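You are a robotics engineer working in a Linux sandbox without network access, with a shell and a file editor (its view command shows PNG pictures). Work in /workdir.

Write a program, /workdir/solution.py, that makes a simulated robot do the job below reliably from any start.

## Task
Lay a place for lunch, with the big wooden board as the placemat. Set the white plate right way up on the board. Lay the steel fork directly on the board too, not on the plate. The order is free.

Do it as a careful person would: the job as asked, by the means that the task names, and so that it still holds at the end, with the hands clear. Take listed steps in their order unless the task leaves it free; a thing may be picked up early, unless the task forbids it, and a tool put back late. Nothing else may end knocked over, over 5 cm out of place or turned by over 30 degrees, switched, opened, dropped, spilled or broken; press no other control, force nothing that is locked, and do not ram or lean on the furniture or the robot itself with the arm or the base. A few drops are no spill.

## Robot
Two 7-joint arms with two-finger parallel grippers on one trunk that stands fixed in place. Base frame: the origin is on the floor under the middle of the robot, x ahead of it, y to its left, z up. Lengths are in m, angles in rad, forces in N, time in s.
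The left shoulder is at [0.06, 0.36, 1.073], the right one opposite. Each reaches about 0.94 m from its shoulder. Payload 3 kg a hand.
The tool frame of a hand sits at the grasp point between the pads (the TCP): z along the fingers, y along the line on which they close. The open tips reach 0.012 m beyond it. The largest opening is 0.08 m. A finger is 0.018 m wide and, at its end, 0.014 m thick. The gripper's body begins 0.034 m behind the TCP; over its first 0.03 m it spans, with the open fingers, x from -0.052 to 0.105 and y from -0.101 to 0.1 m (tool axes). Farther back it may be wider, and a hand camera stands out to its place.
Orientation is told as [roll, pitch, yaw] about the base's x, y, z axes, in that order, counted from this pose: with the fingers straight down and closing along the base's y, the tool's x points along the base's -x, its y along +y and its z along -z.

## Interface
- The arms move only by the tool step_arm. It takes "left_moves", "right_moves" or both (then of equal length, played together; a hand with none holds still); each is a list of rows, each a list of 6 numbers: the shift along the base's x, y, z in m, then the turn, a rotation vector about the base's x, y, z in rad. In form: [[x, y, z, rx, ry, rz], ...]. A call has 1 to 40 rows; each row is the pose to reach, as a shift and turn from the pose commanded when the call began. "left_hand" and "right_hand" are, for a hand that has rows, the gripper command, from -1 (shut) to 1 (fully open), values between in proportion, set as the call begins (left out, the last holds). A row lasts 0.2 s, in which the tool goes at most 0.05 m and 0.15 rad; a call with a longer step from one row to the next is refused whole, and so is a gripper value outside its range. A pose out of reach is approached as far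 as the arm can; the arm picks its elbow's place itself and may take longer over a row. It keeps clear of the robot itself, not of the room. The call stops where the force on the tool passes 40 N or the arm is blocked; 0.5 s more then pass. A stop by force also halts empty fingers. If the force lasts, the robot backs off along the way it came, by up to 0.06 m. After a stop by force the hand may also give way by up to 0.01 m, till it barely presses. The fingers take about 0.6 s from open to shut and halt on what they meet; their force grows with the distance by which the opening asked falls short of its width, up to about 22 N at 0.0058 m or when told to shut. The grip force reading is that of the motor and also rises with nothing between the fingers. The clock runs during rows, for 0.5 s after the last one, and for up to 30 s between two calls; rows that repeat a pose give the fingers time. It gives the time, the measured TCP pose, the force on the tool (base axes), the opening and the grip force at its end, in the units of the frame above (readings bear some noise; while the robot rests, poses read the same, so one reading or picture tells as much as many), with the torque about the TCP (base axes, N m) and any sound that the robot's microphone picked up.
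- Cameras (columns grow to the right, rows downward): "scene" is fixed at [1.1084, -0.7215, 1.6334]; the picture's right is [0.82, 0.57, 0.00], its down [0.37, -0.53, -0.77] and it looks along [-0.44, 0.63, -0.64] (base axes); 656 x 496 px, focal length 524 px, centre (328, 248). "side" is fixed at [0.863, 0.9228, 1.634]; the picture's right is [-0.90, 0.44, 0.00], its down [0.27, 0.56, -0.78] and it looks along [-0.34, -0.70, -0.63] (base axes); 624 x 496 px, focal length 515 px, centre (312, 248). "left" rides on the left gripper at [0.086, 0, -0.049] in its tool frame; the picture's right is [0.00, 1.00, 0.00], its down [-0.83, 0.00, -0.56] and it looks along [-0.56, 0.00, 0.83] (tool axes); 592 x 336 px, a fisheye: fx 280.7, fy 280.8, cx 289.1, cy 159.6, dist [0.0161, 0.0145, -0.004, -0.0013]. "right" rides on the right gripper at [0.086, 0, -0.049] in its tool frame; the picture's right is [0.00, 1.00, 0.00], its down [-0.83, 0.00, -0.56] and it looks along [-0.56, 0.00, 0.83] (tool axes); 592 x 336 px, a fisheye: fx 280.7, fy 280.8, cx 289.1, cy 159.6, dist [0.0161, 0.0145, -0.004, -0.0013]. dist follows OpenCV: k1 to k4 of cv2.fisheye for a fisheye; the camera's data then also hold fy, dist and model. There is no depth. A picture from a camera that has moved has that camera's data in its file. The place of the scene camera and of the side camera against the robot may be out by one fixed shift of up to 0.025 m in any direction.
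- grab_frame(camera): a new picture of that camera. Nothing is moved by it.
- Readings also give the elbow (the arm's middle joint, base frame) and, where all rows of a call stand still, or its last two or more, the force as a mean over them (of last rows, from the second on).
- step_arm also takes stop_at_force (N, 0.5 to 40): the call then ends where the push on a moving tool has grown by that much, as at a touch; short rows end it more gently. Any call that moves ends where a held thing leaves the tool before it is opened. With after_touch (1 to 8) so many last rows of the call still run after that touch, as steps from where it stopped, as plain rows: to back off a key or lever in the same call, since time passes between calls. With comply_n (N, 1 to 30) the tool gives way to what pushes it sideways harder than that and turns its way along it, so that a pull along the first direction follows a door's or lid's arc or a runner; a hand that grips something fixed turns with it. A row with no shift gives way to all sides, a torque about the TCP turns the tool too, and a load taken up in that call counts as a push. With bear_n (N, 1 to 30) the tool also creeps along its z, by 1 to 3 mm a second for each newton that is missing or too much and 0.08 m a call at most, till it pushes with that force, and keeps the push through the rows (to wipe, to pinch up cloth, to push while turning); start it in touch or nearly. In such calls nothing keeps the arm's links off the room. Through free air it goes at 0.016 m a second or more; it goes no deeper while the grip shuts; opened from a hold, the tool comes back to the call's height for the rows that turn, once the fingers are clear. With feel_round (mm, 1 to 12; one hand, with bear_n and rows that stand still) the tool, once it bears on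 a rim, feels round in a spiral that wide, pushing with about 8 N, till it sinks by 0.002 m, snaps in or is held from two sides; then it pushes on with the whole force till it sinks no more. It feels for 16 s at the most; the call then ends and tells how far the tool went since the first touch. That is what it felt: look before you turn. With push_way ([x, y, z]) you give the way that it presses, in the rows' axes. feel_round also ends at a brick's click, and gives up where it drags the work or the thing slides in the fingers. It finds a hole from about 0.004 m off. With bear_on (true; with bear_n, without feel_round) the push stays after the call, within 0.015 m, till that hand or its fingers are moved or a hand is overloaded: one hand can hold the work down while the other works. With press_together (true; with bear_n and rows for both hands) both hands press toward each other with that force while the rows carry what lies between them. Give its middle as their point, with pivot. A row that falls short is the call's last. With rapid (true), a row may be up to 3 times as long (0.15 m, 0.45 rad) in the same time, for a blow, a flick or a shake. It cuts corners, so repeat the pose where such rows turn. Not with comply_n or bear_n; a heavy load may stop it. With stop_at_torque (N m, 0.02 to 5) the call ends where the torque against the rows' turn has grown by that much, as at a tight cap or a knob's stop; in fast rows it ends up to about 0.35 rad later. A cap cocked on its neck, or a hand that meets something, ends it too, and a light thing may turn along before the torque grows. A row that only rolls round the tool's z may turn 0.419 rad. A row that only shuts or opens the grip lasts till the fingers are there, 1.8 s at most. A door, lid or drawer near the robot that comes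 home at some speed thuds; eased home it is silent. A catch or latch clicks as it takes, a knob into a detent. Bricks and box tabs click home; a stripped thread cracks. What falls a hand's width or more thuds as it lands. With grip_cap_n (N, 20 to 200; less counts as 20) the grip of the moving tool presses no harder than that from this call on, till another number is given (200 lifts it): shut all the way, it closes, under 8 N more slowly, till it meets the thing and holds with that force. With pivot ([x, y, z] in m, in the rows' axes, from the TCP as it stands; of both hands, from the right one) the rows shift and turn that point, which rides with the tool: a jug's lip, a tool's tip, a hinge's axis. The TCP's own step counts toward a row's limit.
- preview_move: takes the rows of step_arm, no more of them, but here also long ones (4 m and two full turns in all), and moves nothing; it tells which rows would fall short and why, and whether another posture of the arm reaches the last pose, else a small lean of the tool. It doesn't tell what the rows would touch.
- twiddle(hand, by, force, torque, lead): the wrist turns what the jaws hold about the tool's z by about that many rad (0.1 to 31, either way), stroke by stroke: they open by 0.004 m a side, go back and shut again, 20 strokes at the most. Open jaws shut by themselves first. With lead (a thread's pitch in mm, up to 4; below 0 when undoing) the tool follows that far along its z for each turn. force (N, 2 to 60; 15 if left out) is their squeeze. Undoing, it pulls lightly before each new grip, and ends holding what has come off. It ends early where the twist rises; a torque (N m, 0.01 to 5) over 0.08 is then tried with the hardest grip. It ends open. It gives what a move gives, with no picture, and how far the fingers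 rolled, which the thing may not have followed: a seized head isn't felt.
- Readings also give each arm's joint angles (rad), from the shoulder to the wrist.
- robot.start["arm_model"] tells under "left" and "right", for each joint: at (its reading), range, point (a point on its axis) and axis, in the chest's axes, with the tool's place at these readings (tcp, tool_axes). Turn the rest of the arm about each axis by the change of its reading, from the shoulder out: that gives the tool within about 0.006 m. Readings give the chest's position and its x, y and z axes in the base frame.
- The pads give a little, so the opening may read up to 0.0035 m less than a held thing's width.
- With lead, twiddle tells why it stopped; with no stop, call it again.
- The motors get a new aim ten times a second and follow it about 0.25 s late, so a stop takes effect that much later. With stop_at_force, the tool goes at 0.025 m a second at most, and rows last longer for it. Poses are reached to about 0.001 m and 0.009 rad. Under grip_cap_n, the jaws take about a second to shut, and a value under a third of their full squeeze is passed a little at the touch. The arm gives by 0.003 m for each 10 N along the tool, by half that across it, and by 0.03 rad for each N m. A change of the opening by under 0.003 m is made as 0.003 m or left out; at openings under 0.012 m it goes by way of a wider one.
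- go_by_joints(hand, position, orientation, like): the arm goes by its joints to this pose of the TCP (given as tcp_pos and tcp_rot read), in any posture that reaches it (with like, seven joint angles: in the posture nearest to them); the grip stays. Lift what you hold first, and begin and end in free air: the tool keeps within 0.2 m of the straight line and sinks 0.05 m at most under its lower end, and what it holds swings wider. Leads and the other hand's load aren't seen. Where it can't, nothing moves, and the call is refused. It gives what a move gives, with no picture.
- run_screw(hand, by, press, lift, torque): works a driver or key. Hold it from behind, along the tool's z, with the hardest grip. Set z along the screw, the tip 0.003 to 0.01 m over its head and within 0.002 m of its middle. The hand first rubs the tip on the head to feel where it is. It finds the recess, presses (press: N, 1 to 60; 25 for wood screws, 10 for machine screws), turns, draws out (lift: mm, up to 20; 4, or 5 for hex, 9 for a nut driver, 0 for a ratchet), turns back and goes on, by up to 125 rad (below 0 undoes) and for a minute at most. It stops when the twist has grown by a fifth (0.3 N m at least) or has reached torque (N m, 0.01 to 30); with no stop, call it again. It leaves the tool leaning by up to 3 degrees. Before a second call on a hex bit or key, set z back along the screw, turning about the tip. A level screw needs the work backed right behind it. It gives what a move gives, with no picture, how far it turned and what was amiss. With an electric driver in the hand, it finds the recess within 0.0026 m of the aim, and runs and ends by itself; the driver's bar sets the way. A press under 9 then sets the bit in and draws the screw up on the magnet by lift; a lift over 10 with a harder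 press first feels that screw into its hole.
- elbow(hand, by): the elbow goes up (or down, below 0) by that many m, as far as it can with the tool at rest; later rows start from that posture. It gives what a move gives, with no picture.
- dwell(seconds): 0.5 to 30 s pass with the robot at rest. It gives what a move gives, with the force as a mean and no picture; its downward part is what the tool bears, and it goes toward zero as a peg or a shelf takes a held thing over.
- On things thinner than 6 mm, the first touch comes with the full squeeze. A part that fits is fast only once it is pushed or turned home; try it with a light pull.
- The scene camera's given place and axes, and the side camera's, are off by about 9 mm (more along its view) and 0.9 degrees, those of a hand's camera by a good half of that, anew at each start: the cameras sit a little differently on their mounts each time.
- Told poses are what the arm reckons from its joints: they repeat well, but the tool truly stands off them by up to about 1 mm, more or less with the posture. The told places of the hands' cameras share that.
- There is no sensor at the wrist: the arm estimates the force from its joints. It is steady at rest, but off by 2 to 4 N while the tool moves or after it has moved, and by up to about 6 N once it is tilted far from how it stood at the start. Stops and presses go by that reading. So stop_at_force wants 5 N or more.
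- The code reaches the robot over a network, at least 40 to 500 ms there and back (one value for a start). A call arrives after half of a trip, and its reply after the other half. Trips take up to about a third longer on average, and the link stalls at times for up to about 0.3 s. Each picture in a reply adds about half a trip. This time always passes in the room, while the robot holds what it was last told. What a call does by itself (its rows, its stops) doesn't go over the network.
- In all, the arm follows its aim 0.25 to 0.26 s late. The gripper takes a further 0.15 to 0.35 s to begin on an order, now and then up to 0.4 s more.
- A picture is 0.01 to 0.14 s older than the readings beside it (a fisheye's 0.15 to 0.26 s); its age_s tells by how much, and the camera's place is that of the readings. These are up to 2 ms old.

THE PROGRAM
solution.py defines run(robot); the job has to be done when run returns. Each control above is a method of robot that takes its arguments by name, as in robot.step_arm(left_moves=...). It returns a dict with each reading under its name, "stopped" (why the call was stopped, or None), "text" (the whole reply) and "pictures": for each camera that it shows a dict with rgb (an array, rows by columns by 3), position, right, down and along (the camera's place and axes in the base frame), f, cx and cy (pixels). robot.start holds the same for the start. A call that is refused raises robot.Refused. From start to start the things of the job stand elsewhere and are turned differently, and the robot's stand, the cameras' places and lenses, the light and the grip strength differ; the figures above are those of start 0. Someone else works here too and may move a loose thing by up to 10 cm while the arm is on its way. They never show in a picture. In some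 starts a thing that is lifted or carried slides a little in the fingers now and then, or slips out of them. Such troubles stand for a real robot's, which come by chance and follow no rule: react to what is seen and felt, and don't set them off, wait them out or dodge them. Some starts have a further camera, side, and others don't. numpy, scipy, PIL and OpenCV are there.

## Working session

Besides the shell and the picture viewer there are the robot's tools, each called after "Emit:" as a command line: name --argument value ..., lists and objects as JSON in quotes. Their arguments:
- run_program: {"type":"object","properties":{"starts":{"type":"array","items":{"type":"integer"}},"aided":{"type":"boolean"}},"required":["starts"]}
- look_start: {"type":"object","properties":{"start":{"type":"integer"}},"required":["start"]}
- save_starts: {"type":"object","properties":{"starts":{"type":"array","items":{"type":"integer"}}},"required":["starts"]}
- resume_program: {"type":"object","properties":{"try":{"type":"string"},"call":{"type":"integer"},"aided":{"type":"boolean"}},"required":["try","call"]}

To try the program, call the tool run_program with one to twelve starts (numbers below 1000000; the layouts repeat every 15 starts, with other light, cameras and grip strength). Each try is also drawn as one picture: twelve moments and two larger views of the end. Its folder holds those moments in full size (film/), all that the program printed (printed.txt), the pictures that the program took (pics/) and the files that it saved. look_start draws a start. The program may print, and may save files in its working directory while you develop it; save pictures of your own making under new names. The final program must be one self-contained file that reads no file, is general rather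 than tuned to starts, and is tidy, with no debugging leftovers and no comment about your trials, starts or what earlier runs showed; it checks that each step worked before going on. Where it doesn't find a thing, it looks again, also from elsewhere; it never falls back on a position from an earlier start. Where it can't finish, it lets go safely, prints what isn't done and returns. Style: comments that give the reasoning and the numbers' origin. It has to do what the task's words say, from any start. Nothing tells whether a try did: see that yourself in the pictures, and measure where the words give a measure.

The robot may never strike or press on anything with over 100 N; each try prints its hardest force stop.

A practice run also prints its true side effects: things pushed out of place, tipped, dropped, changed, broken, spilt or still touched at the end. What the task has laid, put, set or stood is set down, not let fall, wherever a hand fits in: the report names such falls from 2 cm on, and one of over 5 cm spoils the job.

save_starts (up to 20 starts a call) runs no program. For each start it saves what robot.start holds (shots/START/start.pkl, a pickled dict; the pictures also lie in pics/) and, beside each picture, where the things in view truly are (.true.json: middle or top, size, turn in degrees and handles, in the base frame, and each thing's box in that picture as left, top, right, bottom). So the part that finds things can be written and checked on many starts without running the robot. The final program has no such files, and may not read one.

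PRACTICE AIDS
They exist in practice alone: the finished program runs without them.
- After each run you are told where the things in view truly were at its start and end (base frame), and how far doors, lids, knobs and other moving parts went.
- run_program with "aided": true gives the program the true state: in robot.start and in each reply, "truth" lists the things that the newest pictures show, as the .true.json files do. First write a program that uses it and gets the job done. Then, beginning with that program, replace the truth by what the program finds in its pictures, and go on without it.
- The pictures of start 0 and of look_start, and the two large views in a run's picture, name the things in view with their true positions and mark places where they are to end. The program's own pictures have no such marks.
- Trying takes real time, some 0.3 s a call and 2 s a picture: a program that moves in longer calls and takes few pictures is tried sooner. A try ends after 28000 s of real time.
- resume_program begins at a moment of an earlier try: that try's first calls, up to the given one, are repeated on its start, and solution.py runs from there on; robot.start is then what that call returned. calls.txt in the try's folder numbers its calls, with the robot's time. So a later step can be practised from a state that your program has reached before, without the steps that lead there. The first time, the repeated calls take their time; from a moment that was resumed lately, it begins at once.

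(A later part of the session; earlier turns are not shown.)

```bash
    return z + x[6], int((np.linalg.norm(misses(x), axis=1) < 0.0015).sum())


# ---------------------------------------------------------------- the board

class Board:
    """The middle of the board's top, and the heading of its depth, away from the robot."""

    def __init__(self, middle, yaw, score=0.0):
        self.middle, self.yaw, self.score = np.array(middle, float), wrap(2 * yaw) / 2, score
        self.back, self.left = heading(self.yaw), heading(self.yaw + np.pi / 2)
        self.counter_z = self.middle[2] - BOARD_THICK

    def local(self, points):
        return (points - self.middle) @ np.column_stack([self.back, self.left])

    def inset(self, points):
        """How far inside the board's edge the points lie; negative outside."""
        return (np.array([BOARD_DEPTH, BOARD_LENGTH]) / 2 - np.abs(self.local(points))).min(-1)

    def ground(self, points):
        """The height of the board or the counter under these points."""
        return self.counter_z + BOARD_THICK * np.clip(self.inset(points) / 0.006 + 1, 0, 1)

    def silhouette(self, view):
        """The edges as this camera sees them: of a side that faces it, the lower one."""
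        chains = []
        for k in range(4):
            out, along = heading(self.yaw + k * np.pi / 2), heading(self.yaw + (k + 1) * np.pi / 2)
            across, length = (BOARD_LENGTH, BOARD_DEPTH) if k % 2 else (BOARD_DEPTH, BOARD_LENGTH)
            middle = self.middle + out * across / 2
            middle = middle - UP * BOARD_THICK * ((view.told_place - middle) @ out > 0)
            chains.append(middle + np.outer(np.linspace(-0.48, 0.48, 70) * length, along))
        return np.concatenate(chains)


def fit_board(views, board):
    top = board.middle[2]
    x, share = fit_outline(views, lambda x, view: Board([*x[:2], top], x[2]).silhouette(view), warmth,
                           0.08, [*board.middle[:2], board.yaw], [0.02, 0.02, 0.05], (12, 6, 3))
    return Board([*x[:2], top], x[2], share)


def spot_board(views, counter_z):
    """The board-sized rectangle with most wood just inside and most counter just outside. The
    cupboards are of the same wood, but have counter along one side only."""
    step = 0.006
    points = grid([0.75, 0.0, counter_z + BOARD_THICK], 0.55, 0.85, step)
    total, count = 0.0, 0.0
    for view in views:
        rgb, seen = view.sample(points)
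        total, count = total + seen * np.array([woodness(rgb), paleness(rgb)]), count + seen
    wood, pale = np.float32(total / np.maximum(count, 1))
    found = []
    for yaw in np.radians(np.arange(-90, 90, 3)):
        inset = Board([0, 0, 0], yaw).inset(grid([0, 0, 0], 0.3, 0.3, step))
        inside, outside = (inset > 0) & (inset < 0.04), (inset < 0) & (inset > -0.03)
        score = (cv2.filter2D(wood, -1, inside / inside.sum())
                 + cv2.filter2D(pale - wood, -1, outside / outside.sum()))
        found.append(Board(points[np.unravel_index(score.argmax(), score.shape)], yaw, score.max()))
    return fit_board(views, max(found, key=lambda board: board.score))


# ---------------------------------------------------------------- the plate

class Plate:
    """The middle of the rim's circle, and the plate's lean as a level rotation vector."""

    def __init__(self, middle, lean=(0.0, 0.0), score=0.0):
        self.middle, self.lean, self.score = np.array(middle, float), np.array(lean, float), score
        self.axes = turn(np.r_[lean, 0.0])

    def rim(self):
        angles = np.linspace(0, 2 * np.pi, 200, endpoint=False)
        ring = PLATE_RADIUS * np.column_stack([np.cos(angles), np.sin(angles), 0 * angles])
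        return self.middle + ring @ self.axes.T


def spot_plate(view, board):
    """The best plate-sized ring round a smooth, pale disc, at any likely height. A plate scores
    over 0.5, anything else under 0.2."""
    step, z = 0.002, board.counter_z + 0.05
    points = grid(view.cast(view.centre, z), 0.36, 0.45, step)
    rgb, seen = view.sample(points)
    light = lightness(rgb)
    field = edge_field(blur(light, 0.8), (1.3, 1.3), 0.006) * seen[..., None]
    rough = np.abs(blur(light, 1.0) - blur(light, 2.5))
    pale = (saturation(rgb) < 0.22) & (rgb.mean(2) > 0.45 * np.percentile(rgb.mean(2)[seen], 80))
    plain = np.float32(np.where(seen, pale * np.exp(-(rough / 0.008) ** 2), 0.3))
    found = []
    for height in board.counter_z + np.arange(0.015, 0.125, 0.004):
        # A ring at another height shows in this plane as a ring of another size.
        scale = (view.place[2] - z) / (view.place[2] - height)
        radius = PLATE_RADIUS * scale / step
        r, c = np.mgrid[-int(radius) - 3:int(radius) + 4, -int(radius) - 3:int(radius) + 4]
        ring = np.maximum(1 - np.abs(np.hypot(r, c) - radius) / 1.5, 0)
        disc = np.hypot(r, c) < 0.92 * radius
        edges = sum(cv2.filter2D(field[..., k], -1, ring * wave(2 * np.arctan2(r, c)) / ring.sum())
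                    for k, wave in enumerate((np.cos, np.sin)))
        score = edges * cv2.filter2D(plain, -1, disc / disc.sum())
        at = points[np.unravel_index(score.argmax(), score.shape)]
        found.append(Plate(view.place + (at - view.place) / scale, score=float(score.max())))
    return max(found, key=lambda plate: plate.score)


def fit_plate(views, plate, spread=(0.02, 0.02, 0.02, 0.06, 0.06)):
    x, share = fit_outline(views, lambda x, view: Plate(x[:3], x[3:]).rim(), lightness, 0.015,
                           np.r_[plate.middle, plate.lean], np.array(spread), (8, 4, 2.5))
    return Plate(x[:3], x[3:], share)


def plate_still_there(view, plate):
    """From the side, with a tight hold on the fit, a plate that was moved leaves most of the
    expected rim without an edge, or drags the fit along."""
    seen = fit_plate([view], plate, (0.004, 0.004, 0.002, 0.002, 0.002))
    return seen.score > 0.7 and np.linalg.norm(seen.middle - plate.middle) < 0.005


# ---------------------------------------------------------------- the fork

class Fork:
    """The fork's middle, on what it lies on, and the heading of its tines."""

    def __init__(self, middle, yaw, score=0.0):
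        self.middle, self.yaw, self.score = np.array(middle, float), wrap(yaw), score

    def at(self, along, across=0.0, height=0.0):
        offsets = np.stack(np.broadcast_arrays(along, across, height), -1)
        return self.middle + offsets @ turn(self.yaw * UP).T


def fork_template():
    """The fork's parts as weights in 1 mm cells: handle, neck, the two shoulders and the two pairs
    of tines, and last its surroundings; and the direction of its edges there."""
    along, across = np.mgrid[-120:121, -22:23] / 1000
    half = np.interp(along, FORK_ALONG, FORK_HALF)
    beyond = np.abs(across) - half
    edge = np.maximum(1 - np.abs(beyond) / 0.0015, 0)
    shoulder = edge * (along > 0.022) * (along < 0.046)
    tines = (beyond < 0) & (along > 0.058) & (along < 0.095)
    beside = (beyond > 0.005) & (beyond < 0.01) & (np.abs(along) < 0.095)
    parts = [edge * (along > -0.095) * (along < -0.04), edge * (along >= -0.04) * (along < 0.018),
             shoulder * (across > 0), shoulder * (across < 0),
             tines * (across > 0.002), tines * (across < -0.002),
             beside | ((beyond < 0) & (np.abs(along) > 0.102))]
    slant = -2 * np.arctan(np.gradient(half, 0.001, axis=0)) * np.sign(across)
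    return ([np.float32(part / part.sum()) for part in parts],
            np.float32(np.dstack([np.cos(slant), np.sin(slant)])))


FORK_PARTS, FORK_EDGES = fork_template()


def fit_fork(view, fork, reach, swing, whole=True):
    """The best fit of the fork's outline within `reach` mm along it, 12 mm across it and `swing`
    of its heading. Steel mirrors light and dark alike, so only the edges' directions are used.
    Unless the `whole` fork has to show, parts outside the picture are left out."""
    along, across = np.mgrid[-120 - reach:121 + reach, -34:35] / 1000
    found = []
    for yaw in fork.yaw + np.arange(-swing, swing + 1e-6, 0.015):
        turned = Fork(fork.middle, yaw)
        rgb, seen = view.sample(turned.at(along, across, np.interp(along, FORK_ALONG, FORK_HIGH)), 0.2)
        # Soft shadows run beside the fork and would pass for tines: only fine detail is kept.
        detail = blur(lightness(rgb), 0.6) - blur(lightness(rgb), 2.0)
        field = edge_field(detail, (1.5, 0.7), 0.02) * seen[..., None]
        shown = seen[reach:len(seen) - reach, 12:-12]
        *body, around = (cv2.matchTemplate(field, FORK_EDGES * part[..., None], cv2.TM_CCORR)
                         for part in FORK_PARTS[:-1] + FORK_PARTS[-1:]
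                         if whole or part is FORK_PARTS[-1] or part[shown].sum() > 0.7)
        score = (2 * np.mean(body, 0) + np.min(body, 0)) / 3 - np.maximum(around, 0) if body else 0 * around
        i, j = np.unravel_index(score.argmax(), score.shape)
        found.append(Fork(turned.at((i - reach) / 1000, (j - 12) / 1000), yaw, float(score.max())))
    return max(found, key=lambda fork: fork.score)


def thin_steel(rgb):
    """Where an edge can be the fork's: inside the counter, or beside grey metal on wood. A median
    over 33 cells wipes the fork out and leaves the borders between surfaces."""
    ground = np.float32(cv2.medianBlur(np.uint8(np.clip(rgb, 0, 255)), 33))
    border = cv2.morphologyEx(np.log(ground + 25), cv2.MORPH_GRADIENT, np.ones((11, 11))).max(2) > 0.25
    vivid = cv2.blur(np.float32(saturation(blur(rgb, 1.5)) > 0.35), (11, 11)) > 0.15
    grey = cv2.dilate(np.uint8(saturation(blur(rgb, 1.0)) < 0.6 * saturation(ground)), np.ones((7, 7)))
    return ~border & np.where(woodness(ground) > 0.5, grey > 0, (paleness(ground) > 0.5) & ~vivid)


def spot_fork(view, board):
    """The outline's best fit, either way round, on the three clearest lone streaks of the fork's
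    length. From close by a fork scores over 0.45, anything else under 0.35."""
    step = 0.00125
    points = grid(view.cast(view.centre, board.counter_z), 0.3, 0.3, step)
    points[..., 2] = board.ground(points)
    rgb, seen = view.sample(points + 0.008 * UP)
    field = edge_field(blur(np.log(rgb + 25), 0.7), (1.5, 1.5), 0.012) * (seen & thin_steel(rgb))[..., None]
    field = cv2.resize(field, None, None, 0.5, 0.5, cv2.INTER_AREA)
    offsets = grid([0, 0, 0], 0.13, 0.13, 2 * step)
    streaks = []
    for yaw in np.radians(np.arange(0, 180, 3)):
        along, across = np.abs(offsets @ heading(yaw)), np.abs(offsets @ heading(yaw + np.pi / 2))
        on = (along < 0.095) & (across < 0.006)
        around = (along < 0.13) & (across < 0.022) & ((along > 0.105) | (across > 0.014))
        score = cv2.filter2D(field @ np.float32([np.cos(2 * yaw), -np.sin(2 * yaw)]), -1,
                             on / on.sum() - around / around.sum(), borderType=cv2.BORDER_CONSTANT)
        for _ in range(2):
            i, j = np.unravel_index(score.argmax(), score.shape)
            streaks.append(Fork(points[2 * i, 2 * j], yaw, float(score.max())))
            cv2.circle(score, (int(j), int(i)), 25, -1.0, -1)
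    best = []
    for streak in sorted(streaks, key=lambda streak: -streak.score):
        if len(best) < 3 and all(np.linalg.norm(streak.middle - other.middle) > 0.06 for other in best):
            best.append(streak)
    return max((fit_fork(view, Fork(streak.middle, streak.yaw + way), 30, 0.12)
                for streak in best for way in (0, np.pi)), key=lambda fork: fork.score)


def spot_timer(views, near, counter_z):
    """Points on the red cap of the kitchen timer, the one tall thing that stands among the cutlery."""
    points = grid([*near[:2], counter_z + TIMER_HEIGHT], 0.25, 0.25, 0.003)
    red = np.zeros(points.shape[:2], bool)
    for view in views:
        # The cap's middle lies some 6 mm under its top. Unlike wood, it has no more green than blue.
        rgb, seen = view.sample(points - 0.006 * UP, 0.55)
        r, g, b = np.moveaxis(blur(rgb, 0.7), -1, 0)
        red |= seen & (r > 1.7 * g + 10) & (g - b < 0.25 * (r - g))
    return points[cv2.morphologyEx(np.uint8(red), cv2.MORPH_OPEN, np.ones((3, 3))) > 0]


# ---------------------------------------------------------------- the arms

class Arm:
    """One arm with its hand camera. `side` is 1 for the left and -1 for its mirror image."""

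    def __init__(self, robot, name):
        self.robot, self.name, self.readings = robot, name, robot.start
        self.side = 1 if name == "left" else -1
        self.mount, self.views, self.matches = np.zeros(6), [], []
        # With the fingers down, the hand twists over the range of the wrist's last joint.
        self.twist_range = robot.start["arm_model"][name]["range"][-1]

    @property
    def position(self):
        return np.array(self.readings[f"{self.name}_tcp_pos"], float)

    @property
    def axes(self):
        return Rotation.from_euler("xyz", self.readings[f"{self.name}_tcp_rot"]).as_matrix() @ FINGERS_DOWN

    @property
    def opening(self):
        return self.readings[f"{self.name}_grip_width"]

    @property
    def holds(self):
        """The plate's rim is 4 mm thick and the fork's neck 5 mm wide; shut on air reads 0."""
        return 0.002 < self.opening < 0.027 and self.readings[f"{self.name}_grasp_force"] > 8

    def unwrap(self, twist):
        middle = np.mean(self.twist_range)
        return middle + wrap(twist - middle)

    def nearest_twist(self, twist):
        low, high = self.twist_range
        return np.clip(self.unwrap(twist), low + 0.3, high - 0.3)

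    def _angles(self, axes):
        """The twist and the lean that `hand_axes` makes these axes from."""
        way = np.cross(-UP, axes[:, 2])
        lean = way / np.sinc(np.arccos(np.clip(-axes[2, 2], -1, 1)) / np.pi)
        level = turn(-lean) @ axes @ FINGERS_DOWN
        return np.r_[self.unwrap(np.arctan2(level[1, 0], level[0, 0])), lean]

    def _path(self, position, axes, step):
        """Poses along a straight line, twisting the way that the wrist's range allows."""
        start, end = np.r_[self.position, self._angles(self.axes)], np.r_[position, self._angles(axes)]
        way = end - start
        rows = max(np.linalg.norm(way[:3]) / step, (abs(way[3]) + np.linalg.norm(way[4:])) / 0.13, 1)
        return [(pose[:3], hand_axes(pose[3], pose[4:]))
                for pose in np.linspace(start, end, int(np.ceil(rows)) + 1)[1:]]

    def _rows(self, poses):
        return [[*map(float, position - self.position),
                 *map(float, Rotation.from_matrix(axes @ self.axes.T).as_rotvec())] for position, axes in poses]

    def _step(self, rows, opening=None, **options):
        if opening is not None:
            options[f"{self.name}_hand"] = 2 * opening / FULL_OPENING - 1
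        self.readings = self.robot.step_arm(**{f"{self.name}_moves": rows}, **options)
        return self.readings["stopped"] is None

    def move(self, position, axes=None, step=0.04, opening=None, **options):
        """Go straight to this pose; tell whether it was reached."""
        axes = self.axes if axes is None else axes
        path = self._path(position, axes, step)
        # 20 rows turn by less than half a circle. The repeated pose lets the arm come to rest,
        # which it must for a fisheye's picture, up to 0.26 s old, to fit its readings.
        path.append(path[-1])
        for first in range(0, len(path), 20):
            if not self._step(self._rows(path[first:first + 20]), opening, **options):
                return False
        return np.linalg.norm(self.position - position) < 0.005 and np.abs(self.axes - axes).max() < 0.06

    def grip(self, opening):
        """Six rows cover the gripper's delay of up to 0.75 s and its travel."""
        self._step([[0.0] * 6] * 6, opening)

    def touch_down(self, z):
        """Go down to a touch that is due at height z; tell whether it came there. The force
        estimate wanders by 4 N, so the stop is set at 6 N, and an early one is tried again."""
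        for force in (6, 9):
            self.move([*self.position[:2], z - 0.01], step=0.0035, stop_at_force=force)
            if self.position[2] < z + 0.005:
                return self.readings["stopped"] is not None
        return False

    def rise(self, z, **options):
        if self.position[2] < z:
            self.move([*self.position[:2], z], **options)

    def reaches(self, position, axes):
        path = self._path(position, axes, 0.1)
        rows = self._rows(path[::-2][::-1])
        return "every row is in reach" in self.robot.preview_move(**{f"{self.name}_moves": rows})["text"]

    def swing(self, position, axes, joints):
        """Go to this pose in the posture nearest to these joint angles."""
        orientation = Rotation.from_matrix(axes @ FINGERS_DOWN).as_euler("xyz")
        self.readings = self.robot.go_by_joints(hand=self.name, position=[*map(float, position)],
                                                orientation=[*map(float, orientation)], like=joints)

    def look(self):
        picture = self.robot.grab_frame(camera=self.name)["pictures"][self.name]
        self.views.append(View(picture, self.mount, self.opening))
        return self.views[-1]

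    def look_at(self, point, distance, twist=0.0, pitch=0.0):
        """A picture with `point` in its middle. A `pitch` above 0 makes the camera look more
        steeply down. Where the arm is too short, the fingers lean outwards."""
        twist = self.nearest_twist(twist)
        for outwards in (0.0, 0.2, 0.4):
            axes = hand_axes(twist, pitch * heading(twist + np.pi / 2) - outwards * heading(np.pi / 2))
            position = point - axes @ (CAMERA_PLACE + distance * CAMERA_AXES[:, 2])
            if self.reaches(position, axes):
                break
        self.move(position, axes, opening=FULL_OPENING)
        return self.look()


# ---------------------------------------------------------------- the job

# Where the left camera looks to see its half of the work area, the right one mirrored: the point's
# x and y, the camera's distance, twist and pitch. The first three differ in twist and pitch by
# about 1 rad, which tells the mount's error from the counter's height.
LOOKOUTS = [(0.78, 0.15, 0.42, -0.5, 0.15), (0.84, 0.42, 0.40, 0.6, -0.25), (0.72, 0.40, 0.36, 0.0, 0.5),
            (0.80, 0.38, 0.34, -1.0, 0.0), (0.72, 0.58, 0.34, 0.3, 0.2), (0.90, 0.35, 0.36, 0.0, 0.0),
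            (0.62, 0.30, 0.34, 0.0, 0.4), (0.72, 0.05, 0.34, -0.8, 0.1)]
# The plate's lip rises at 28 degrees; fingers at that slope lie flat on it and keep the plate level.
LIP_SLOPE = np.radians(28)
# With the fingers nearly level, the wrist has room to work only when rolled aside like this.
SIDE_POSTURE = [0.0, 0.0, 0.2, 2.3, -1.75, 0.45, 0.45]
ATTEMPTS = 6


def rim_grip(arm, plate, yaw):
    """The tool's pose for pinching the rim from heading `yaw`. It goes in by 11 mm, so that the tips
    stay within the 25 mm by which the plate overhangs a bowl. The camera is on the outer side."""
    level = hand_axes(yaw - arm.side * np.pi / 2, (LIP_SLOPE - np.pi / 2) * heading(yaw + np.pi / 2))
    rim = -PLATE_RADIUS * heading(yaw) - 0.001 * UP
    return plate.middle + plate.axes @ (rim + 0.011 * level[:, 2]), plate.axes @ level


class Job:
    def __init__(self, robot):
        self.left, self.right = self.arms = Arm(robot, "left"), Arm(robot, "right")
        self.counter_z = 0.9  # a kitchen counter's usual height, until the survey has measured it
        self.board = self.plate = self.fork = self.plate_arm = self.fork_arm = None

    # -- looking

    def look_out(self, arm, lookout):
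        x, y, distance, twist, pitch = lookout
        return arm.look_at(np.array([x, arm.side * y, self.counter_z]), distance, arm.side * twist, pitch)

    def park(self, arm):
        position = np.array([0.5, arm.side * 0.42, self.counter_z + 0.3])
        if np.linalg.norm(arm.position - position) > 0.01:
            arm.rise(self.counter_z + 0.18)
            arm.move(position, FINGERS_DOWN, opening=FULL_OPENING)

    def take_turn(self, arm):
        """Only one hand is over the counter at a time."""
        self.park(self.right if arm is self.left else self.left)
        arm.rise(self.counter_z + 0.13)

    def calibrate(self, arm):
        """Look from three sides, and from more if too few speckles could be matched."""
        for count, lookout in enumerate(LOOKOUTS, 1):
            self.look_out(arm, lookout)
            if count < 3:
                continue
            for reach in (0.025, 0.006):
                arm.matches = [match for a, b in itertools.combinations(arm.views, 2)
                               for match in match_speckles(a, b, self.counter_z, reach)]
                self.counter_z, agreeing = fit_mount(arm.matches, arm.mount, self.counter_z)
            if agreeing >= 60 and len(arm.matches) >= 3:
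                return

    def refine(self, arm, view):
        """Add a picture to the calibration, which is then best in the posture that it was taken in."""
        for earlier in arm.views[:3]:
            arm.matches += match_speckles(view, earlier, self.counter_z, 0.006)
        fit_mount(arm.matches, arm.mount, self.counter_z)

    def survey(self):
        """Calibrate both cameras, measure the board, and give each thing to the hand on its side."""
        for arm in self.arms:
            self.calibrate(arm)
            self.park(arm)
        views = self.left.views + self.right.views
        self.find_board(views)
        steepest = self.left.views[2], self.right.views[2]
        self.plate, self.fork = (max((spot(view, self.board) for view in steepest), key=lambda thing: thing.score)
                                 for spot in (spot_plate, spot_fork))
        self.plate_arm, self.fork_arm = (self.left if self.board.local(thing.middle)[1] > 0 else self.right
                                         for thing in (self.plate, self.fork))

    def find_board(self, views):
        for lookout in LOOKOUTS:
            if views:
                self.board = spot_board(views, self.counter_z)
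                if self.board.score > 0.55:
                    return
            for arm in self.arms:
                self.take_turn(arm)
                views = views + [self.look_out(arm, lookout)]
        raise Trouble("the board was not found")

    def pictures(self, arm, near):
        """Fresh pictures for a search: of where the thing was last seen, then of the whole counter."""
        self.take_turn(arm)
        for twist in (0.0, -0.9):
            yield arm.look_at(near, 0.33, arm.side * twist, 0.15)
        for hand in (arm, self.right if arm is self.left else self.left):
            for lookout in LOOKOUTS:
                self.take_turn(hand)
                yield self.look_out(hand, lookout)

    # -- the plate

    def inspect_plate(self, guess):
        """Look down at the plate from close by; tell whether it was found there."""
        arm = self.plate_arm
        self.take_turn(arm)
        view = arm.look_at(guess.middle, 0.26, -arm.side * 1.2)
        plate = spot_plate(view, self.board)
        if plate.score < 0.3:
            return False
        self.plate = fit_plate([view], plate)
        return self.plate.score > 0.7

    def find_plate(self):
        if self.plate.score > 0.3 and self.inspect_plate(self.plate):
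            return
        for view in self.pictures(self.plate_arm, self.plate.middle):
            guess = spot_plate(view, self.board)
            if guess.score > 0.25 and self.inspect_plate(guess):
                return
        raise Trouble("the plate was not found")

    def plate_in_place(self):
        """Level, at the board's height, and with no more than 1 cm of the rim beyond its edge."""
        plate = self.plate
        return (self.board.inset(plate.middle) > PLATE_RADIUS - 0.01 and np.linalg.norm(plate.lean) < 0.09
                and abs(plate.middle[2] - PLATE_HEIGHT - self.board.middle[2]) < 0.008)

    def pick_plate(self):
        arm, from_above = self.plate_arm, self.plate_arm.views[-1]
        # Pointing a little outwards keeps the wrist from lining up with the forearm.
        yaw = arm.side * 0.3
        grip, axes = rim_grip(arm, self.plate, yaw)
        # A swing may sink by 0.05, and the gripper's body hangs 0.07 under the TCP.
        arm.swing(grip - 0.07 * axes[:, 2] + 0.15 * UP, axes, SIDE_POSTURE)
        arm.move(grip - 0.05 * axes[:, 2] + 0.11 * UP, axes, opening=0.04)
        from_the_side = arm.look()
        self.refine(arm, from_the_side)
        plate = fit_plate([from_above, from_the_side], self.plate)
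        if plate.score < 0.75:
            return False
        self.plate = plate
        grip, axes = rim_grip(arm, plate, yaw)
        before = grip - 0.045 * axes[:, 2]
        if (arm.move(before, axes) and plate_still_there(arm.look(), plate)
                and arm.move(grip, axes, 0.01, stop_at_force=10) and plate_still_there(arm.look(), plate)):
            arm.grip(0.0)
            if arm.holds and arm.opening < 0.008:
                return True
            arm.grip(0.04)
        arm.move(before, axes, 0.015)
        return False

    def place_plate(self):
        """The gripper's body reaches 0.07 under the TCP, so it has to stay in front of the board:
        the rim comes 14 mm inside the front edge. The plate leaves the fork's side a little wider."""
        arm, board = self.plate_arm, self.board
        middle = (board.middle + (PLATE_RADIUS + 0.014 - BOARD_DEPTH / 2) * board.back
                  - self.fork_arm.side * 0.03 * board.left + PLATE_HEIGHT * UP)
        goal, axes = rim_grip(arm, Plate(middle), board.yaw)
        # The plate sags by up to 0.03 at its far side, and has to clear the bowl under it.
        lifted = arm.position + 0.06 * UP
        clear = lifted + min(0.19 / np.linalg.norm((goal - lifted)[:2]), 1) * (goal - lifted) * [1, 1, 0]
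        for position, way, step in ((lifted, arm.axes, 0.009), (clear, axes, 0.02),
                                    (goal + 0.055 * UP, axes, 0.02), (goal + 0.025 * UP, axes, 0.012)):
            arm.move(position, way, step)
            self.plate = Plate(arm.position + (PLATE_RADIUS - 0.01) * board.back, score=1.0)
            if not arm.holds:
                return False
        # The lower fingertip touches first, 6 mm after the height at which a level plate would.
        landed = arm.touch_down(goal[2] + 0.006) and arm.holds
        self.release_plate()
        return landed

    def release_plate(self):
        """Open by 12 mm while moving half as far, so that the lower finger stays put; then back out."""
        arm = self.plate_arm
        arm.move(arm.position + 0.006 * arm.side * arm.axes[:, 1], step=0.002, opening=0.016)
        arm.grip(0.016)
        arm.move(arm.position - 0.06 * unit(arm.axes[:, 2] * [1, 1, 0]), step=0.008)

    def lay_plate(self):
        laid = self.pick_plate() and self.place_plate()
        self.plate_arm.rise(self.counter_z + 0.22)
        return laid

    # -- the fork

    def inspect_fork(self, guess):
        """Look along the fork from close by, following it if it isn't where it was expected."""
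        arm = self.fork_arm
        for _ in range(2):
            self.take_turn(arm)
            fork = spot_fork(arm.look_at(guess.middle, 0.23, guess.yaw), self.board)
            if fork.score > 0.4:
                self.fork = fork
                return True
            if fork.score < 0.25 or np.linalg.norm(fork.middle - guess.middle) > 0.15:
                break
            guess = fork
        return False

    def find_fork(self):
        if self.fork.score > 0.25 and self.inspect_fork(self.fork):
            return
        for view in self.pictures(self.fork_arm, self.fork.middle):
            guess = spot_fork(view, self.board)
            if guess.score > 0.25 and self.inspect_fork(guess):
                return
        raise Trouble("the fork was not found")

    def fork_in_place(self):
        """All of it on the board, and clear of the plate."""
        line = self.fork.at(FORK_ALONG)
        from_plate = np.linalg.norm((line - self.plate.middle)[:, :2], axis=1) - PLATE_RADIUS
        return bool(np.all(np.minimum(self.board.inset(line), from_plate) > FORK_HALF + 0.004))

    def fork_grips(self, timer):
        """Ways to grip the fork as (along it, the tool's axes, opening), best first: near its middle,
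        upright, the fingers on its own level and the gripper's body clear of the timer."""
        arm, fork, grips = self.fork_arm, self.fork, []
        forwards, sideways = heading(fork.yaw), heading(fork.yaw + np.pi / 2)
        for along, flip, roll, pitch, opening in itertools.product(
                (-0.027, -0.008, -0.045), (0, np.pi), (0, -0.11, 0.11, -0.2, 0.2),
                (0, -0.25, 0.25, -0.45, 0.45), (0.036, 0.022)):
            twist = arm.unwrap(fork.yaw + flip)
            if twist != arm.nearest_twist(twist) and abs(twist - arm.nearest_twist(twist)) > 1e-6:
                continue
            axes = hand_axes(twist, roll * forwards + pitch * sideways)
            cost = 20 * abs(along + 0.027) + 0.1 * flip + 6 * abs(roll) + 2 * abs(pitch) + 20 * (0.036 - opening)
            # Rolled fingers end higher, and need the arch of the neck.
            cost += 150 * abs(roll) * (-0.008 - along)
            reach = opening / 2 + FINGER_THICK + 0.003
            cost += 150 * np.ptp(self.board.ground(fork.at(along + np.array([[-0.012], [0.012]]), [-reach, reach])))
            x, y, z = ((timer - fork.at(along, 0, FINGER_TIP + 0.002)) @ axes).T
            under_body = (np.abs(x - 0.0265) < 0.0785 + 0.004) & (np.abs(y) < 0.1 + 0.004)
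            cost += 600 * np.max(0.003 - 0.034 - z[under_body], initial=0.0)
            grips.append((cost, along, axes, opening))
        return [grip[1:] for grip in sorted(grips, key=lambda grip: grip[0])]

    def fork_still_there(self):
        fork = fit_fork(self.fork_arm.look(), self.fork, 9, 0.06, whole=False)
        if fork.score < 0.35:
            return False
        self.fork = fork
        return True

    def pick_fork(self):
        """Returns where along the fork it is held, or None."""
        arm = self.fork_arm
        self.refine(arm, arm.views[-1])
        timer = spot_timer(arm.views, self.fork.middle, self.counter_z)
        for along, axes, opening in self.fork_grips(timer):
            if all(arm.reaches(self.fork.at(along, 0, height), axes) for height in (0.06, FINGER_TIP)):
                break
        else:
            raise Trouble("the fork is out of reach")
        arm.move(self.fork.at(along, 0, 0.11), axes, opening=opening)
        arm.move(self.fork.at(along, 0, 0.05), axes)
        if not self.fork_still_there():
            return None
        spot = self.fork.at(along)
        tips = np.array([(x, y, FINGER_TIP) for x in (-0.009, 0.009)
                         for y in (-opening / 2 - FINGER_THICK, opening / 2 + FINGER_THICK)]) @ axes.T
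        # The middle between the tips is aimed at the fork, and their lowest corner will touch.
        tcp = spot - tips.mean(0)
        tcp[2] = self.board.ground(spot) - tips[:, 2].min()
        arm.move(tcp + 0.018 * UP, axes, 0.012)
        if not arm.touch_down(tcp[2]):
            return None
        # Backing off keeps the tips from scraping; rolled fingers rise by themselves as they shut.
        arm.move(arm.position + max(0.0025 - abs(axes[2, 1]) * opening / 3, 0.0005) * UP)
        if not self.fork_still_there() or abs((self.fork.at(along) - spot) @ axes[:, 1]) > opening / 2 - 0.005:
            return None
        arm.grip(0.0)
        return along if arm.holds else None

    def place_fork(self, along):
        """It goes midway between the plate and the board's end, its tines away from the diner."""
        arm, board = self.fork_arm, self.board
        rim = arm.side * board.local(self.plate.middle)[1] + PLATE_RADIUS if self.plate_in_place() else 0.07
        goal = Fork(board.middle + arm.side * (rim + BOARD_LENGTH / 2) / 2 * board.left, board.yaw)
        # The hand keeps its pitch against the fork, so that the fork comes down level.
        held, height = arm.position - self.fork.at(along), arm.position[2] - board.ground(arm.position)
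        turned = turn((goal.yaw - self.fork.yaw) * UP)
        axes = turned @ arm.axes
        axes = turn(np.cross(axes[:, 1], unit(axes[:, 1] * [1, 1, 0]))) @ axes
        tcp = goal.at(along) + turned @ held
        tcp[2] = board.middle[2] + height
        # Lifted just over the timer, it is turned halfway, where the counter lies under all of it.
        lifted = np.r_[arm.position[:2], self.counter_z + height + TIMER_HEIGHT + 0.008]
        halfway = (lifted + tcp) / 2
        halfway = np.r_[(halfway - min(board.local(halfway)[0], 0) * board.back)[:2], lifted[2]]
        for position, way, step in ((lifted, arm.axes, 0.013), (halfway, axes, 0.03),
                                    (tcp + 0.035 * UP, axes, 0.03), (tcp + 0.015 * UP, axes, 0.01)):
            arm.move(position, way, step)
            if not arm.holds:
                self.fork = Fork([*arm.position[:2], board.ground(arm.position)], 0.0)
                return False
        landed = arm.touch_down(tcp[2]) and arm.holds
        arm.move(arm.position + 0.002 * UP, opening=0.028)
        arm.grip(0.028)
        self.fork = Fork(goal.middle, goal.yaw, 1.0)
        return landed

    def lay_fork(self):
        along = self.pick_fork()
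        laid = along is not None and self.place_fork(along)
        if along is None:
            self.fork.score = 0.0
            self.fork_arm.grip(0.028)
        self.fork_arm.rise(self.counter_z + 0.13, step=0.025)
        return laid

    # -- the whole

    def see_to(self, name, find, in_place, lay, laid):
        """Lay a thing till a picture shows it in place. One that fell there is laid anew."""
        for _ in range(ATTEMPTS):
            find()
            if laid and in_place():
                return
            laid = lay()
        find()
        if not in_place():
            raise Trouble(f"the {name} could not be laid on the board")

    def work(self):
        self.survey()
        self.see_to("plate", self.find_plate, self.plate_in_place, self.lay_plate, False)
        self.see_to("fork", self.find_fork, self.fork_in_place, self.lay_fork, False)
        self.see_to("plate", self.find_plate, self.plate_in_place, self.lay_plate, True)


def run(robot):
    job = Job(robot)
    try:
        job.work()
        print("Done: the plate and the fork lie on the board.")
    except (Trouble, robot.Refused) as trouble:
        print(f"Not done: {trouble}.")
    for arm in job.arms:
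        job.park(arm)
E
cat > devtail.py <<'E'


# ---- development wrapper
import pickle, time, traceback
np.set_printoptions(precision=4, suppress=True, linewidth=170)
_out = []; _pics = []
def _fmt(v):
    if isinstance(v,(Board,Plate,Fork)): return f"{type(v).__name__}({v.middle} {np.round(getattr(v,'yaw',None) if hasattr(v,'yaw') else v.lean,3)} s={v.score:.2f})"
    if isinstance(v,np.ndarray) and v.size>9: return f"array{v.shape}"
    return str(v)
def _trace(owner,name,extra=None):
    f=owner[name] if isinstance(owner,dict) else getattr(owner,name)
    def g(*a,**k):
        r=f(*a,**k)
        if not(name=='fit_fork' and k.get('whole',True)): _out.append(f"  {name} -> {_fmt(r)} {extra(*a,**k) if extra else ''}")
        return r
    owner.__setitem__(name,g) if isinstance(owner,dict) else setattr(owner,name,g)
for _n in('spot_board','fit_board','spot_plate','fit_plate','spot_fork','fit_fork','spot_timer'): _trace(globals(),_n)
_trace(globals(),'fit_mount',lambda m,mount,z:f"{len(m)} pairs {mount}")
for _n in [n for n in vars(Job) if n.startswith(('pick_','place_','lay_','draw_')) or n.endswith('_in_place')]: _trace(Job,_n)
_trace(Arm,'touch_down',lambda s,z:f"due {z:.4f} at {s.position[2]:.4f}")
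class _Spy:
    def __init__(s,r): s.r=r; s.start=r.start; s.Refused=r.Refused; s.last=r.start; s.n=0
    def __getattr__(s,name):
        def g(**k):
            rep=getattr(s.r,name)(**k); s.n+=1
            if name=='grab_frame':
                c=k['camera']; _pics.append(dict(cam=c,pic=rep['pictures'][c],opening=s.last.get(c+'_grip_width'),truth=rep.get('truth'),n=s.n)); _out.append(f"{s.n} picture {len(_pics)-1} {c}")
            elif name=='preview_move':
                if 'every row' not in rep['text']: _out.append(f"{s.n} preview: {rep['text'][:150]}")
            else:
                s.last=rep; h=k.get('hand') or ('left' if 'left_moves' in k else 'right')
                _out.append(f"{s.n} t={rep['clock']:.0f} {h} {rep[h+'_tcp_pos']} {rep[h+'_tcp_rot']} w={rep[h+'_grip_width']} F={rep[h+'_wrist_force']} "+(str(rep[h+'_joint angles']) if name!='step_arm' or abs(rep[h+'_tcp_rot'][0])>0.8 else '')+(rep['stopped'] or '')[:80]+(' REACH' if 'out of reach' in rep['text'] else '')+str(rep.get('sound','') or ''))
            return rep
        return g
_run=run
def run(robot):
    try: _run(_Spy(robot))
    except Exception: print(traceback.format_exc()[-900:]); _out.append(traceback.format_exc())
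    finally:
        open('out.txt','w').write('\n'.join(_out)+'\n'); pickle.dump(_pics,open('log.pkl','wb'))
E
cat > dev.sh <<'E'
#!/bin/sh
cat main.py devtail.py "$@" > solution.py && python -c "import solution"
E
chmod +x dev.sh && ./dev.sh
```

```text
(no output)
```

Emit:
run_program --starts '[200]'

```text
start 200: the program ran to its end; ended at 136 s after 75 calls; force stops 1, the hardest at 40 N; side effects: plate was dropped, not set down; picture: runs/006_start200/film.png
truly, at the start (base frame, m): side plate middle [0.72, 0.4, 0.982], turned 180.0 degrees; large chopping board middle [0.67, -0.035, 0.919], turned -90.0 degrees; fork middle [0.65, -0.467, 0.921], turned 138.0 degrees; cereal bowl middle [0.72, 0.4, 0.944], turned 180.0 degrees; dial middle [0.9, -0.4, 0.958], turned to 0.0 degrees (shut 0.0, open 355.0); kitchen timer middle [0.9, -0.4, 0.927], turned -90.0 degrees
truly, at the end (base frame, m): side plate middle [0.671, 0.201, 0.936], turned 164.0 degrees; large chopping board middle [0.67, -0.035, 0.919], turned -90.0 degrees; fork middle [0.65, -0.467, 0.921], turned 138.0 degrees; cereal bowl middle [0.72, 0.4, 0.944], turned 180.0 degrees
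truly, parts that move: dial turns from 0 (shut) to 355 (open) degrees: 0 at the start, 0 to 0 on the way, 0 at the end; toaster browning dial turns from 0 (shut) to 250 (open) degrees: 100 at the start, 100 to 100 on the way, 100 at the end; toaster cancel button slides from 0 (shut) to 2 (open) mm: -0 at the start, -0 to -0 on the way, -0 at the end; toaster lever slides from 0 (shut) to 76 (open) mm: -0 at the start, -0 to -0 on the way, -0 at the end; shallow drawer slides from 0 (shut) to 370 (open) mm: 0 at the start, 0 to 0 on the way, 0 at the end
Not done: the plate could not be laid on the board.
```

```bash
cd /workdir && cut -c1-220 runs/006_start200/out.txt | head -90
```

```text
2 t=3 left [0.6903, 0.1999, 1.2192] [-0.002, 0.147, -0.498] w=0.08 F=[1.3, -0.5, -0.4] 
3 picture 0 left
5 t=8 left [0.6712, 0.3047, 1.1388] [0.003, -0.246, 0.601] w=0.08 F=[2.3, -0.8, -0.2] 
6 picture 1 left
7 preview: left hand would fall short: row 5, 6 (row 5: the arm is stretched; short by 0.008 m and 0.052 rad; no clear posture reaches the last pose from here; i
9 t=12 left [0.6836, 0.4, 1.1727] [-0.005, 0.302, -0.004] w=0.08 F=[1.0, -1.1, 0.0] 
10 picture 2 left
  fit_mount -> (np.float64(0.909903708281174), 464) 3 pairs [ 0.0021 -0.0045 -0.0036  0.0077  0.0022  0.0022]
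  fit_mount -> (np.float64(0.9099302858258913), 490) 3 pairs [ 0.0021 -0.0045 -0.0036  0.0077  0.0023  0.0022]
11 t=17 left [0.5001, 0.42, 1.2102] [0.009, -0.003, 0.0] w=0.08 F=[1.1, -1.2, 1.7] 
13 t=19 right [0.6901, -0.1987, 1.2281] [0.0, 0.154, 0.499] w=0.08 F=[0.5, 2.1, -2.7] 
14 picture 3 right
16 t=24 right [0.6717, -0.3055, 1.1505] [-0.005, -0.255, -0.597] w=0.08 F=[0.9, 1.1, -0.6] 
17 picture 4 right
18 preview: right hand would fall short: row 5, 6 (row 5: the arm is stretched; short by 0.01 m and 0.07 rad; no clear posture reaches the last pose from here; it
20 t=28 right [0.6834, -0.4005, 1.1824] [0.002, 0.3, -0.003] w=0.08 F=[1.7, 2.1, -1.6] 
21 picture 5 right
  fit_mount -> (np.float64(0.9103142947002356), 836) 3 pairs [ 0.0067 -0.      0.0038 -0.0065  0.0018  0.0077]
  fit_mount -> (np.float64(0.9102303810912579), 851) 3 pairs [ 0.0066 -0.0001  0.0039 -0.0065  0.0017  0.0078]
22 t=33 right [0.5, -0.4198, 1.21] [-0.002, -0.002, -0.004] w=0.08 F=[0.3, 2.4, -0.1] 
  fit_board -> Board([ 0.6686 -0.0347  0.9282] -0.004 s=0.84) 
  spot_board -> Board([ 0.6686 -0.0347  0.9282] -0.004 s=0.84) 
  spot_plate -> Plate([0.7285 0.3967 0.9812] [0. 0.] s=0.75) 
  spot_plate -> Plate([0.8986 0.0888 0.9372] [0. 0.] s=0.10) 
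  spot_fork -> Fork([0.5614 0.4082 0.9102] -1.451 s=0.29) 
  spot_fork -> Fork([ 0.6535 -0.4693  0.9102] 2.423 s=0.63) 
24 t=43 left [0.7069, 0.4522, 1.148] [-0.011, 0.005, -1.197] w=0.08 F=[1.5, -1.4, -1.3] 
25 picture 6 left
  spot_plate -> Plate([0.7242 0.3917 0.9852] [0. 0.] s=0.69) 
  fit_plate -> Plate([0.722  0.3991 0.9926] [-0.    -0.002] s=0.99) 
26 t=48 left [0.5772, 0.3542, 1.1684] [1.084, -0.002, -1.267] w=0.08 F=[0.3, 2.0, 0.6] [-0.086, -0.41, 0.009, 2.492, -1.644, 0.197, 0.185]
27 t=49 left [0.5937, 0.3594, 1.12] [1.086, -0.002, -1.278] w=0.04 F=[-1.3, 1.7, 0.0] [-0.058, -0.281, -0.01, 2.436, -1.988, 0.218, 0.532]
28 picture 7 left
  fit_mount -> (np.float64(0.9093884897567169), 571) 6 pairs [ 0.002  -0.0055 -0.0029  0.0073  0.0018  0.0027]
  fit_plate -> Plate([0.7216 0.3994 0.9916] [-0.004 -0.006] s=0.94) 
29 t=52 left [0.5979, 0.361, 1.0066] [1.085, -0.003, -1.269] w=0.04 F=[-0.3, 1.3, -1.2] [0.044, -0.068, -0.044, 2.457, -2.421, 0.41, 1.037]
30 picture 8 left
  fit_plate -> Plate([0.7212 0.4003 0.9932] [-0.004 -0.005] s=1.00) 
31 t=56 left [0.6361, 0.373, 0.9846] [1.086, -0.004, -1.267] w=0.04 F=[0.4, 2.4, -1.2] [0.033, 0.079, -0.052, 2.334, -2.491, 0.414, 1.105]
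32 picture 9 left
  fit_plate -> Plate([0.7213 0.3999 0.993 ] [-0.004 -0.005] s=0.99) 
33 t=60 left [0.6368, 0.3726, 0.9864] [1.1, 0.002, -1.271] w=0.005 F=[0.7, 2.7, 1.9] [0.037, 0.075, -0.051, 2.337, -2.499, 0.431, 1.108]
  pick_plate -> True 
34 t=62 left [0.6357, 0.3738, 1.0439] [1.089, -0.01, -1.269] w=0.0044 F=[-0.1, 1.8, -4.3] [0.021, -0.033, -0.07, 2.318, -2.349, 0.309, 0.929]
35 t=66 left [0.5947, 0.1859, 1.0477] [1.074, 0.004, -1.574] w=0.0096 F=[2.0, 2.5, 0.3] [0.185, -0.079, 0.103, 2.367, -2.238, 0.318, 0.836]stopped in row 11 (left hand): the force on the tool passed its limit at 40 N (t
  place_plate -> False 
36 t=67 left [0.594, 0.1867, 1.1301] [1.072, 0.004, -1.574] w=0.0086 F=[0.0, 2.5, -1.1] [0.133, -0.215, 0.105, 2.356, -1.854, 0.202, 0.419]
  lay_plate -> False 
38 t=71 left [0.6631, 0.2409, 1.2142] [0.0, 0.0, -1.201] w=0.08 F=[1.5, -0.1, 0.4] 
39 picture 10 left
  spot_plate -> Plate([0.6755 0.184  0.9332] [0. 0.] s=0.77) 
  fit_plate -> Plate([0.6739 0.1839 0.942 ] [-0.009 -0.019] s=0.77) 
40 t=75 left [0.5282, 0.1389, 1.1163] [1.101, -0.018, -1.271] w=0.08 F=[0.5, 1.8, 0.1] [0.206, -0.33, 0.353, 2.503, -1.445, 0.654, 0.435]
41 t=77 left [0.5457, 0.145, 1.0675] [1.094, -0.011, -1.269] w=0.04 F=[-0.9, 1.0, 0.0] [0.171, -0.201, 0.365, 2.484, -1.607, 0.668, 0.592]
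42 picture 11 left
  fit_mount -> (np.float64(0.909388451648953), 571) 6 pairs [ 0.002  -0.0055 -0.0029  0.0073  0.0018  0.0027]
  fit_plate -> Plate([0.6749 0.1851 0.9394] [-0.06 -0.01] s=0.61) 
  pick_plate -> False 
43 t=80 left [0.5457, 0.1448, 1.1298] [1.093, -0.01, -1.269] w=0.04 F=[1.5, 0.9, -1.0] [0.187, -0.311, 0.332, 2.457, -1.424, 0.637, 0.372]
  lay_plate -> False 
45 t=83 left [0.6528, 0.2394, 1.1088] [-0.002, -0.002, -1.204] w=0.08 F=[-0.1, 0.2, -1.0] 
46 picture 12 left
  spot_plate -> Plate([0.6746 0.1841 0.9492] [0. 0.] s=0.78) 
  fit_plate -> Plate([0.6751 0.1847 0.946 ] [-0.093 -0.001] s=0.81) 
47 t=87 left [0.53, 0.1423, 1.1264] [1.056, -0.085, -1.269] w=0.08 F=[0.6, -0.3, -1.2] [0.178, -0.358, 0.337, 2.501, -1.375, 0.574, 0.403]
48 t=89 left [0.5473, 0.1473, 1.0772] [1.057, -0.094, -1.269] w=0.04 F=[-0.8, 1.4, -0.8] [0.134, -0.23, 0.358, 2.484, -1.583, 0.572, 0.613]
49 picture 13 left
  fit_mount -> (np.float64(0.9093884516476196), 571) 6 pairs [ 0.002  -0.0055 -0.0029  0.0073  0.0018  0.0027]
  fit_plate -> Plate([0.6767 0.185  0.9441] [-0.127  0.011] s=0.66) 
  pick_plate -> False 
50 t=92 left [0.5469, 0.1474, 1.1297] [1.056, -0.094, -1.271] w=0.04 F=[1.2, 1.2, -1.1] [0.154, -0.321, 0.326, 2.464, -1.403, 0.552, 0.405]
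  lay_plate -> False 
52 t=95 left [0.6539, 0.2401, 1.1134] [0.0, -0.002, -1.204] w=0.08 F=[0.2, -0.4, -1.9] 
53 picture 14 left
  spot_plate -> Plate([0.6758 0.1816 0.9452] [0. 0.] s=0.77) 
  fit_plate -> Plate([0.675  0.1844 0.9453] [-0.091 -0.002] s=0.78) 
54 t=100 left [0.5299, 0.1419, 1.1262] [1.058, -0.087, -1.271] w=0.08 F=[-0.4, 2.5, -1.0] [0.206, -0.354, 0.312, 2.503, -1.391, 0.581, 0.415]
55 t=101 left [0.547, 0.1472, 1.0756] [1.056, -0.089, -1.271] w=0.04 F=[1.3, 0.4, 0.6] [0.164, -0.225, 0.332, 2.485, -1.587, 0.583, 0.611]
56 picture 15 left
  fit_mount -> (np.float64(0.9093884516473045), 571) 6 pairs [ 0.002  -0.0055 -0.0029  0.0073  0.0018  0.0027]
  fit_plate -> Plate([0.6754 0.185  0.9438] [-0.123 -0.004] s=0.63) 
  pick_plate -> False 
57 t=104 left [0.5471, 0.1469, 1.1301] [1.056, -0.087, -1.271] w=0.04 F=[0.6, 0.3, -2.7] [0.182, -0.318, 0.302, 2.463, -1.407, 0.564, 0.4]
  lay_plate -> False 
59 t=107 left [0.654, 0.2409, 1.1114] [-0.003, 0.0, -1.194] w=0.08 F=[0.0, 0.3, -2.0] 
60 picture 16 left
  spot_plate -> Plate([0.6742 0.1839 0.9492] [0. 0.] s=0.77) 
  fit_plate -> Plate([0.6754 0.1853 0.9467] [-0.089  0.01 ] s=0.73) 
61 t=112 left [0.5302, 0.1434, 1.1289] [1.045, -0.082, -1.265] w=0.08 F=[1.5, 1.8, -0.3] [0.394, -0.342, 0.141, 2.496, -1.401, 0.639, 0.393]
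62 t=113 left [0.5478, 0.1471, 1.0788] [1.045, -0.084, -1.276] w=0.04 F=[1.3, 2.8, -0.2] [0.356, -0.22, 0.145, 2.482, -1.585, 0.609, 0.576]
```

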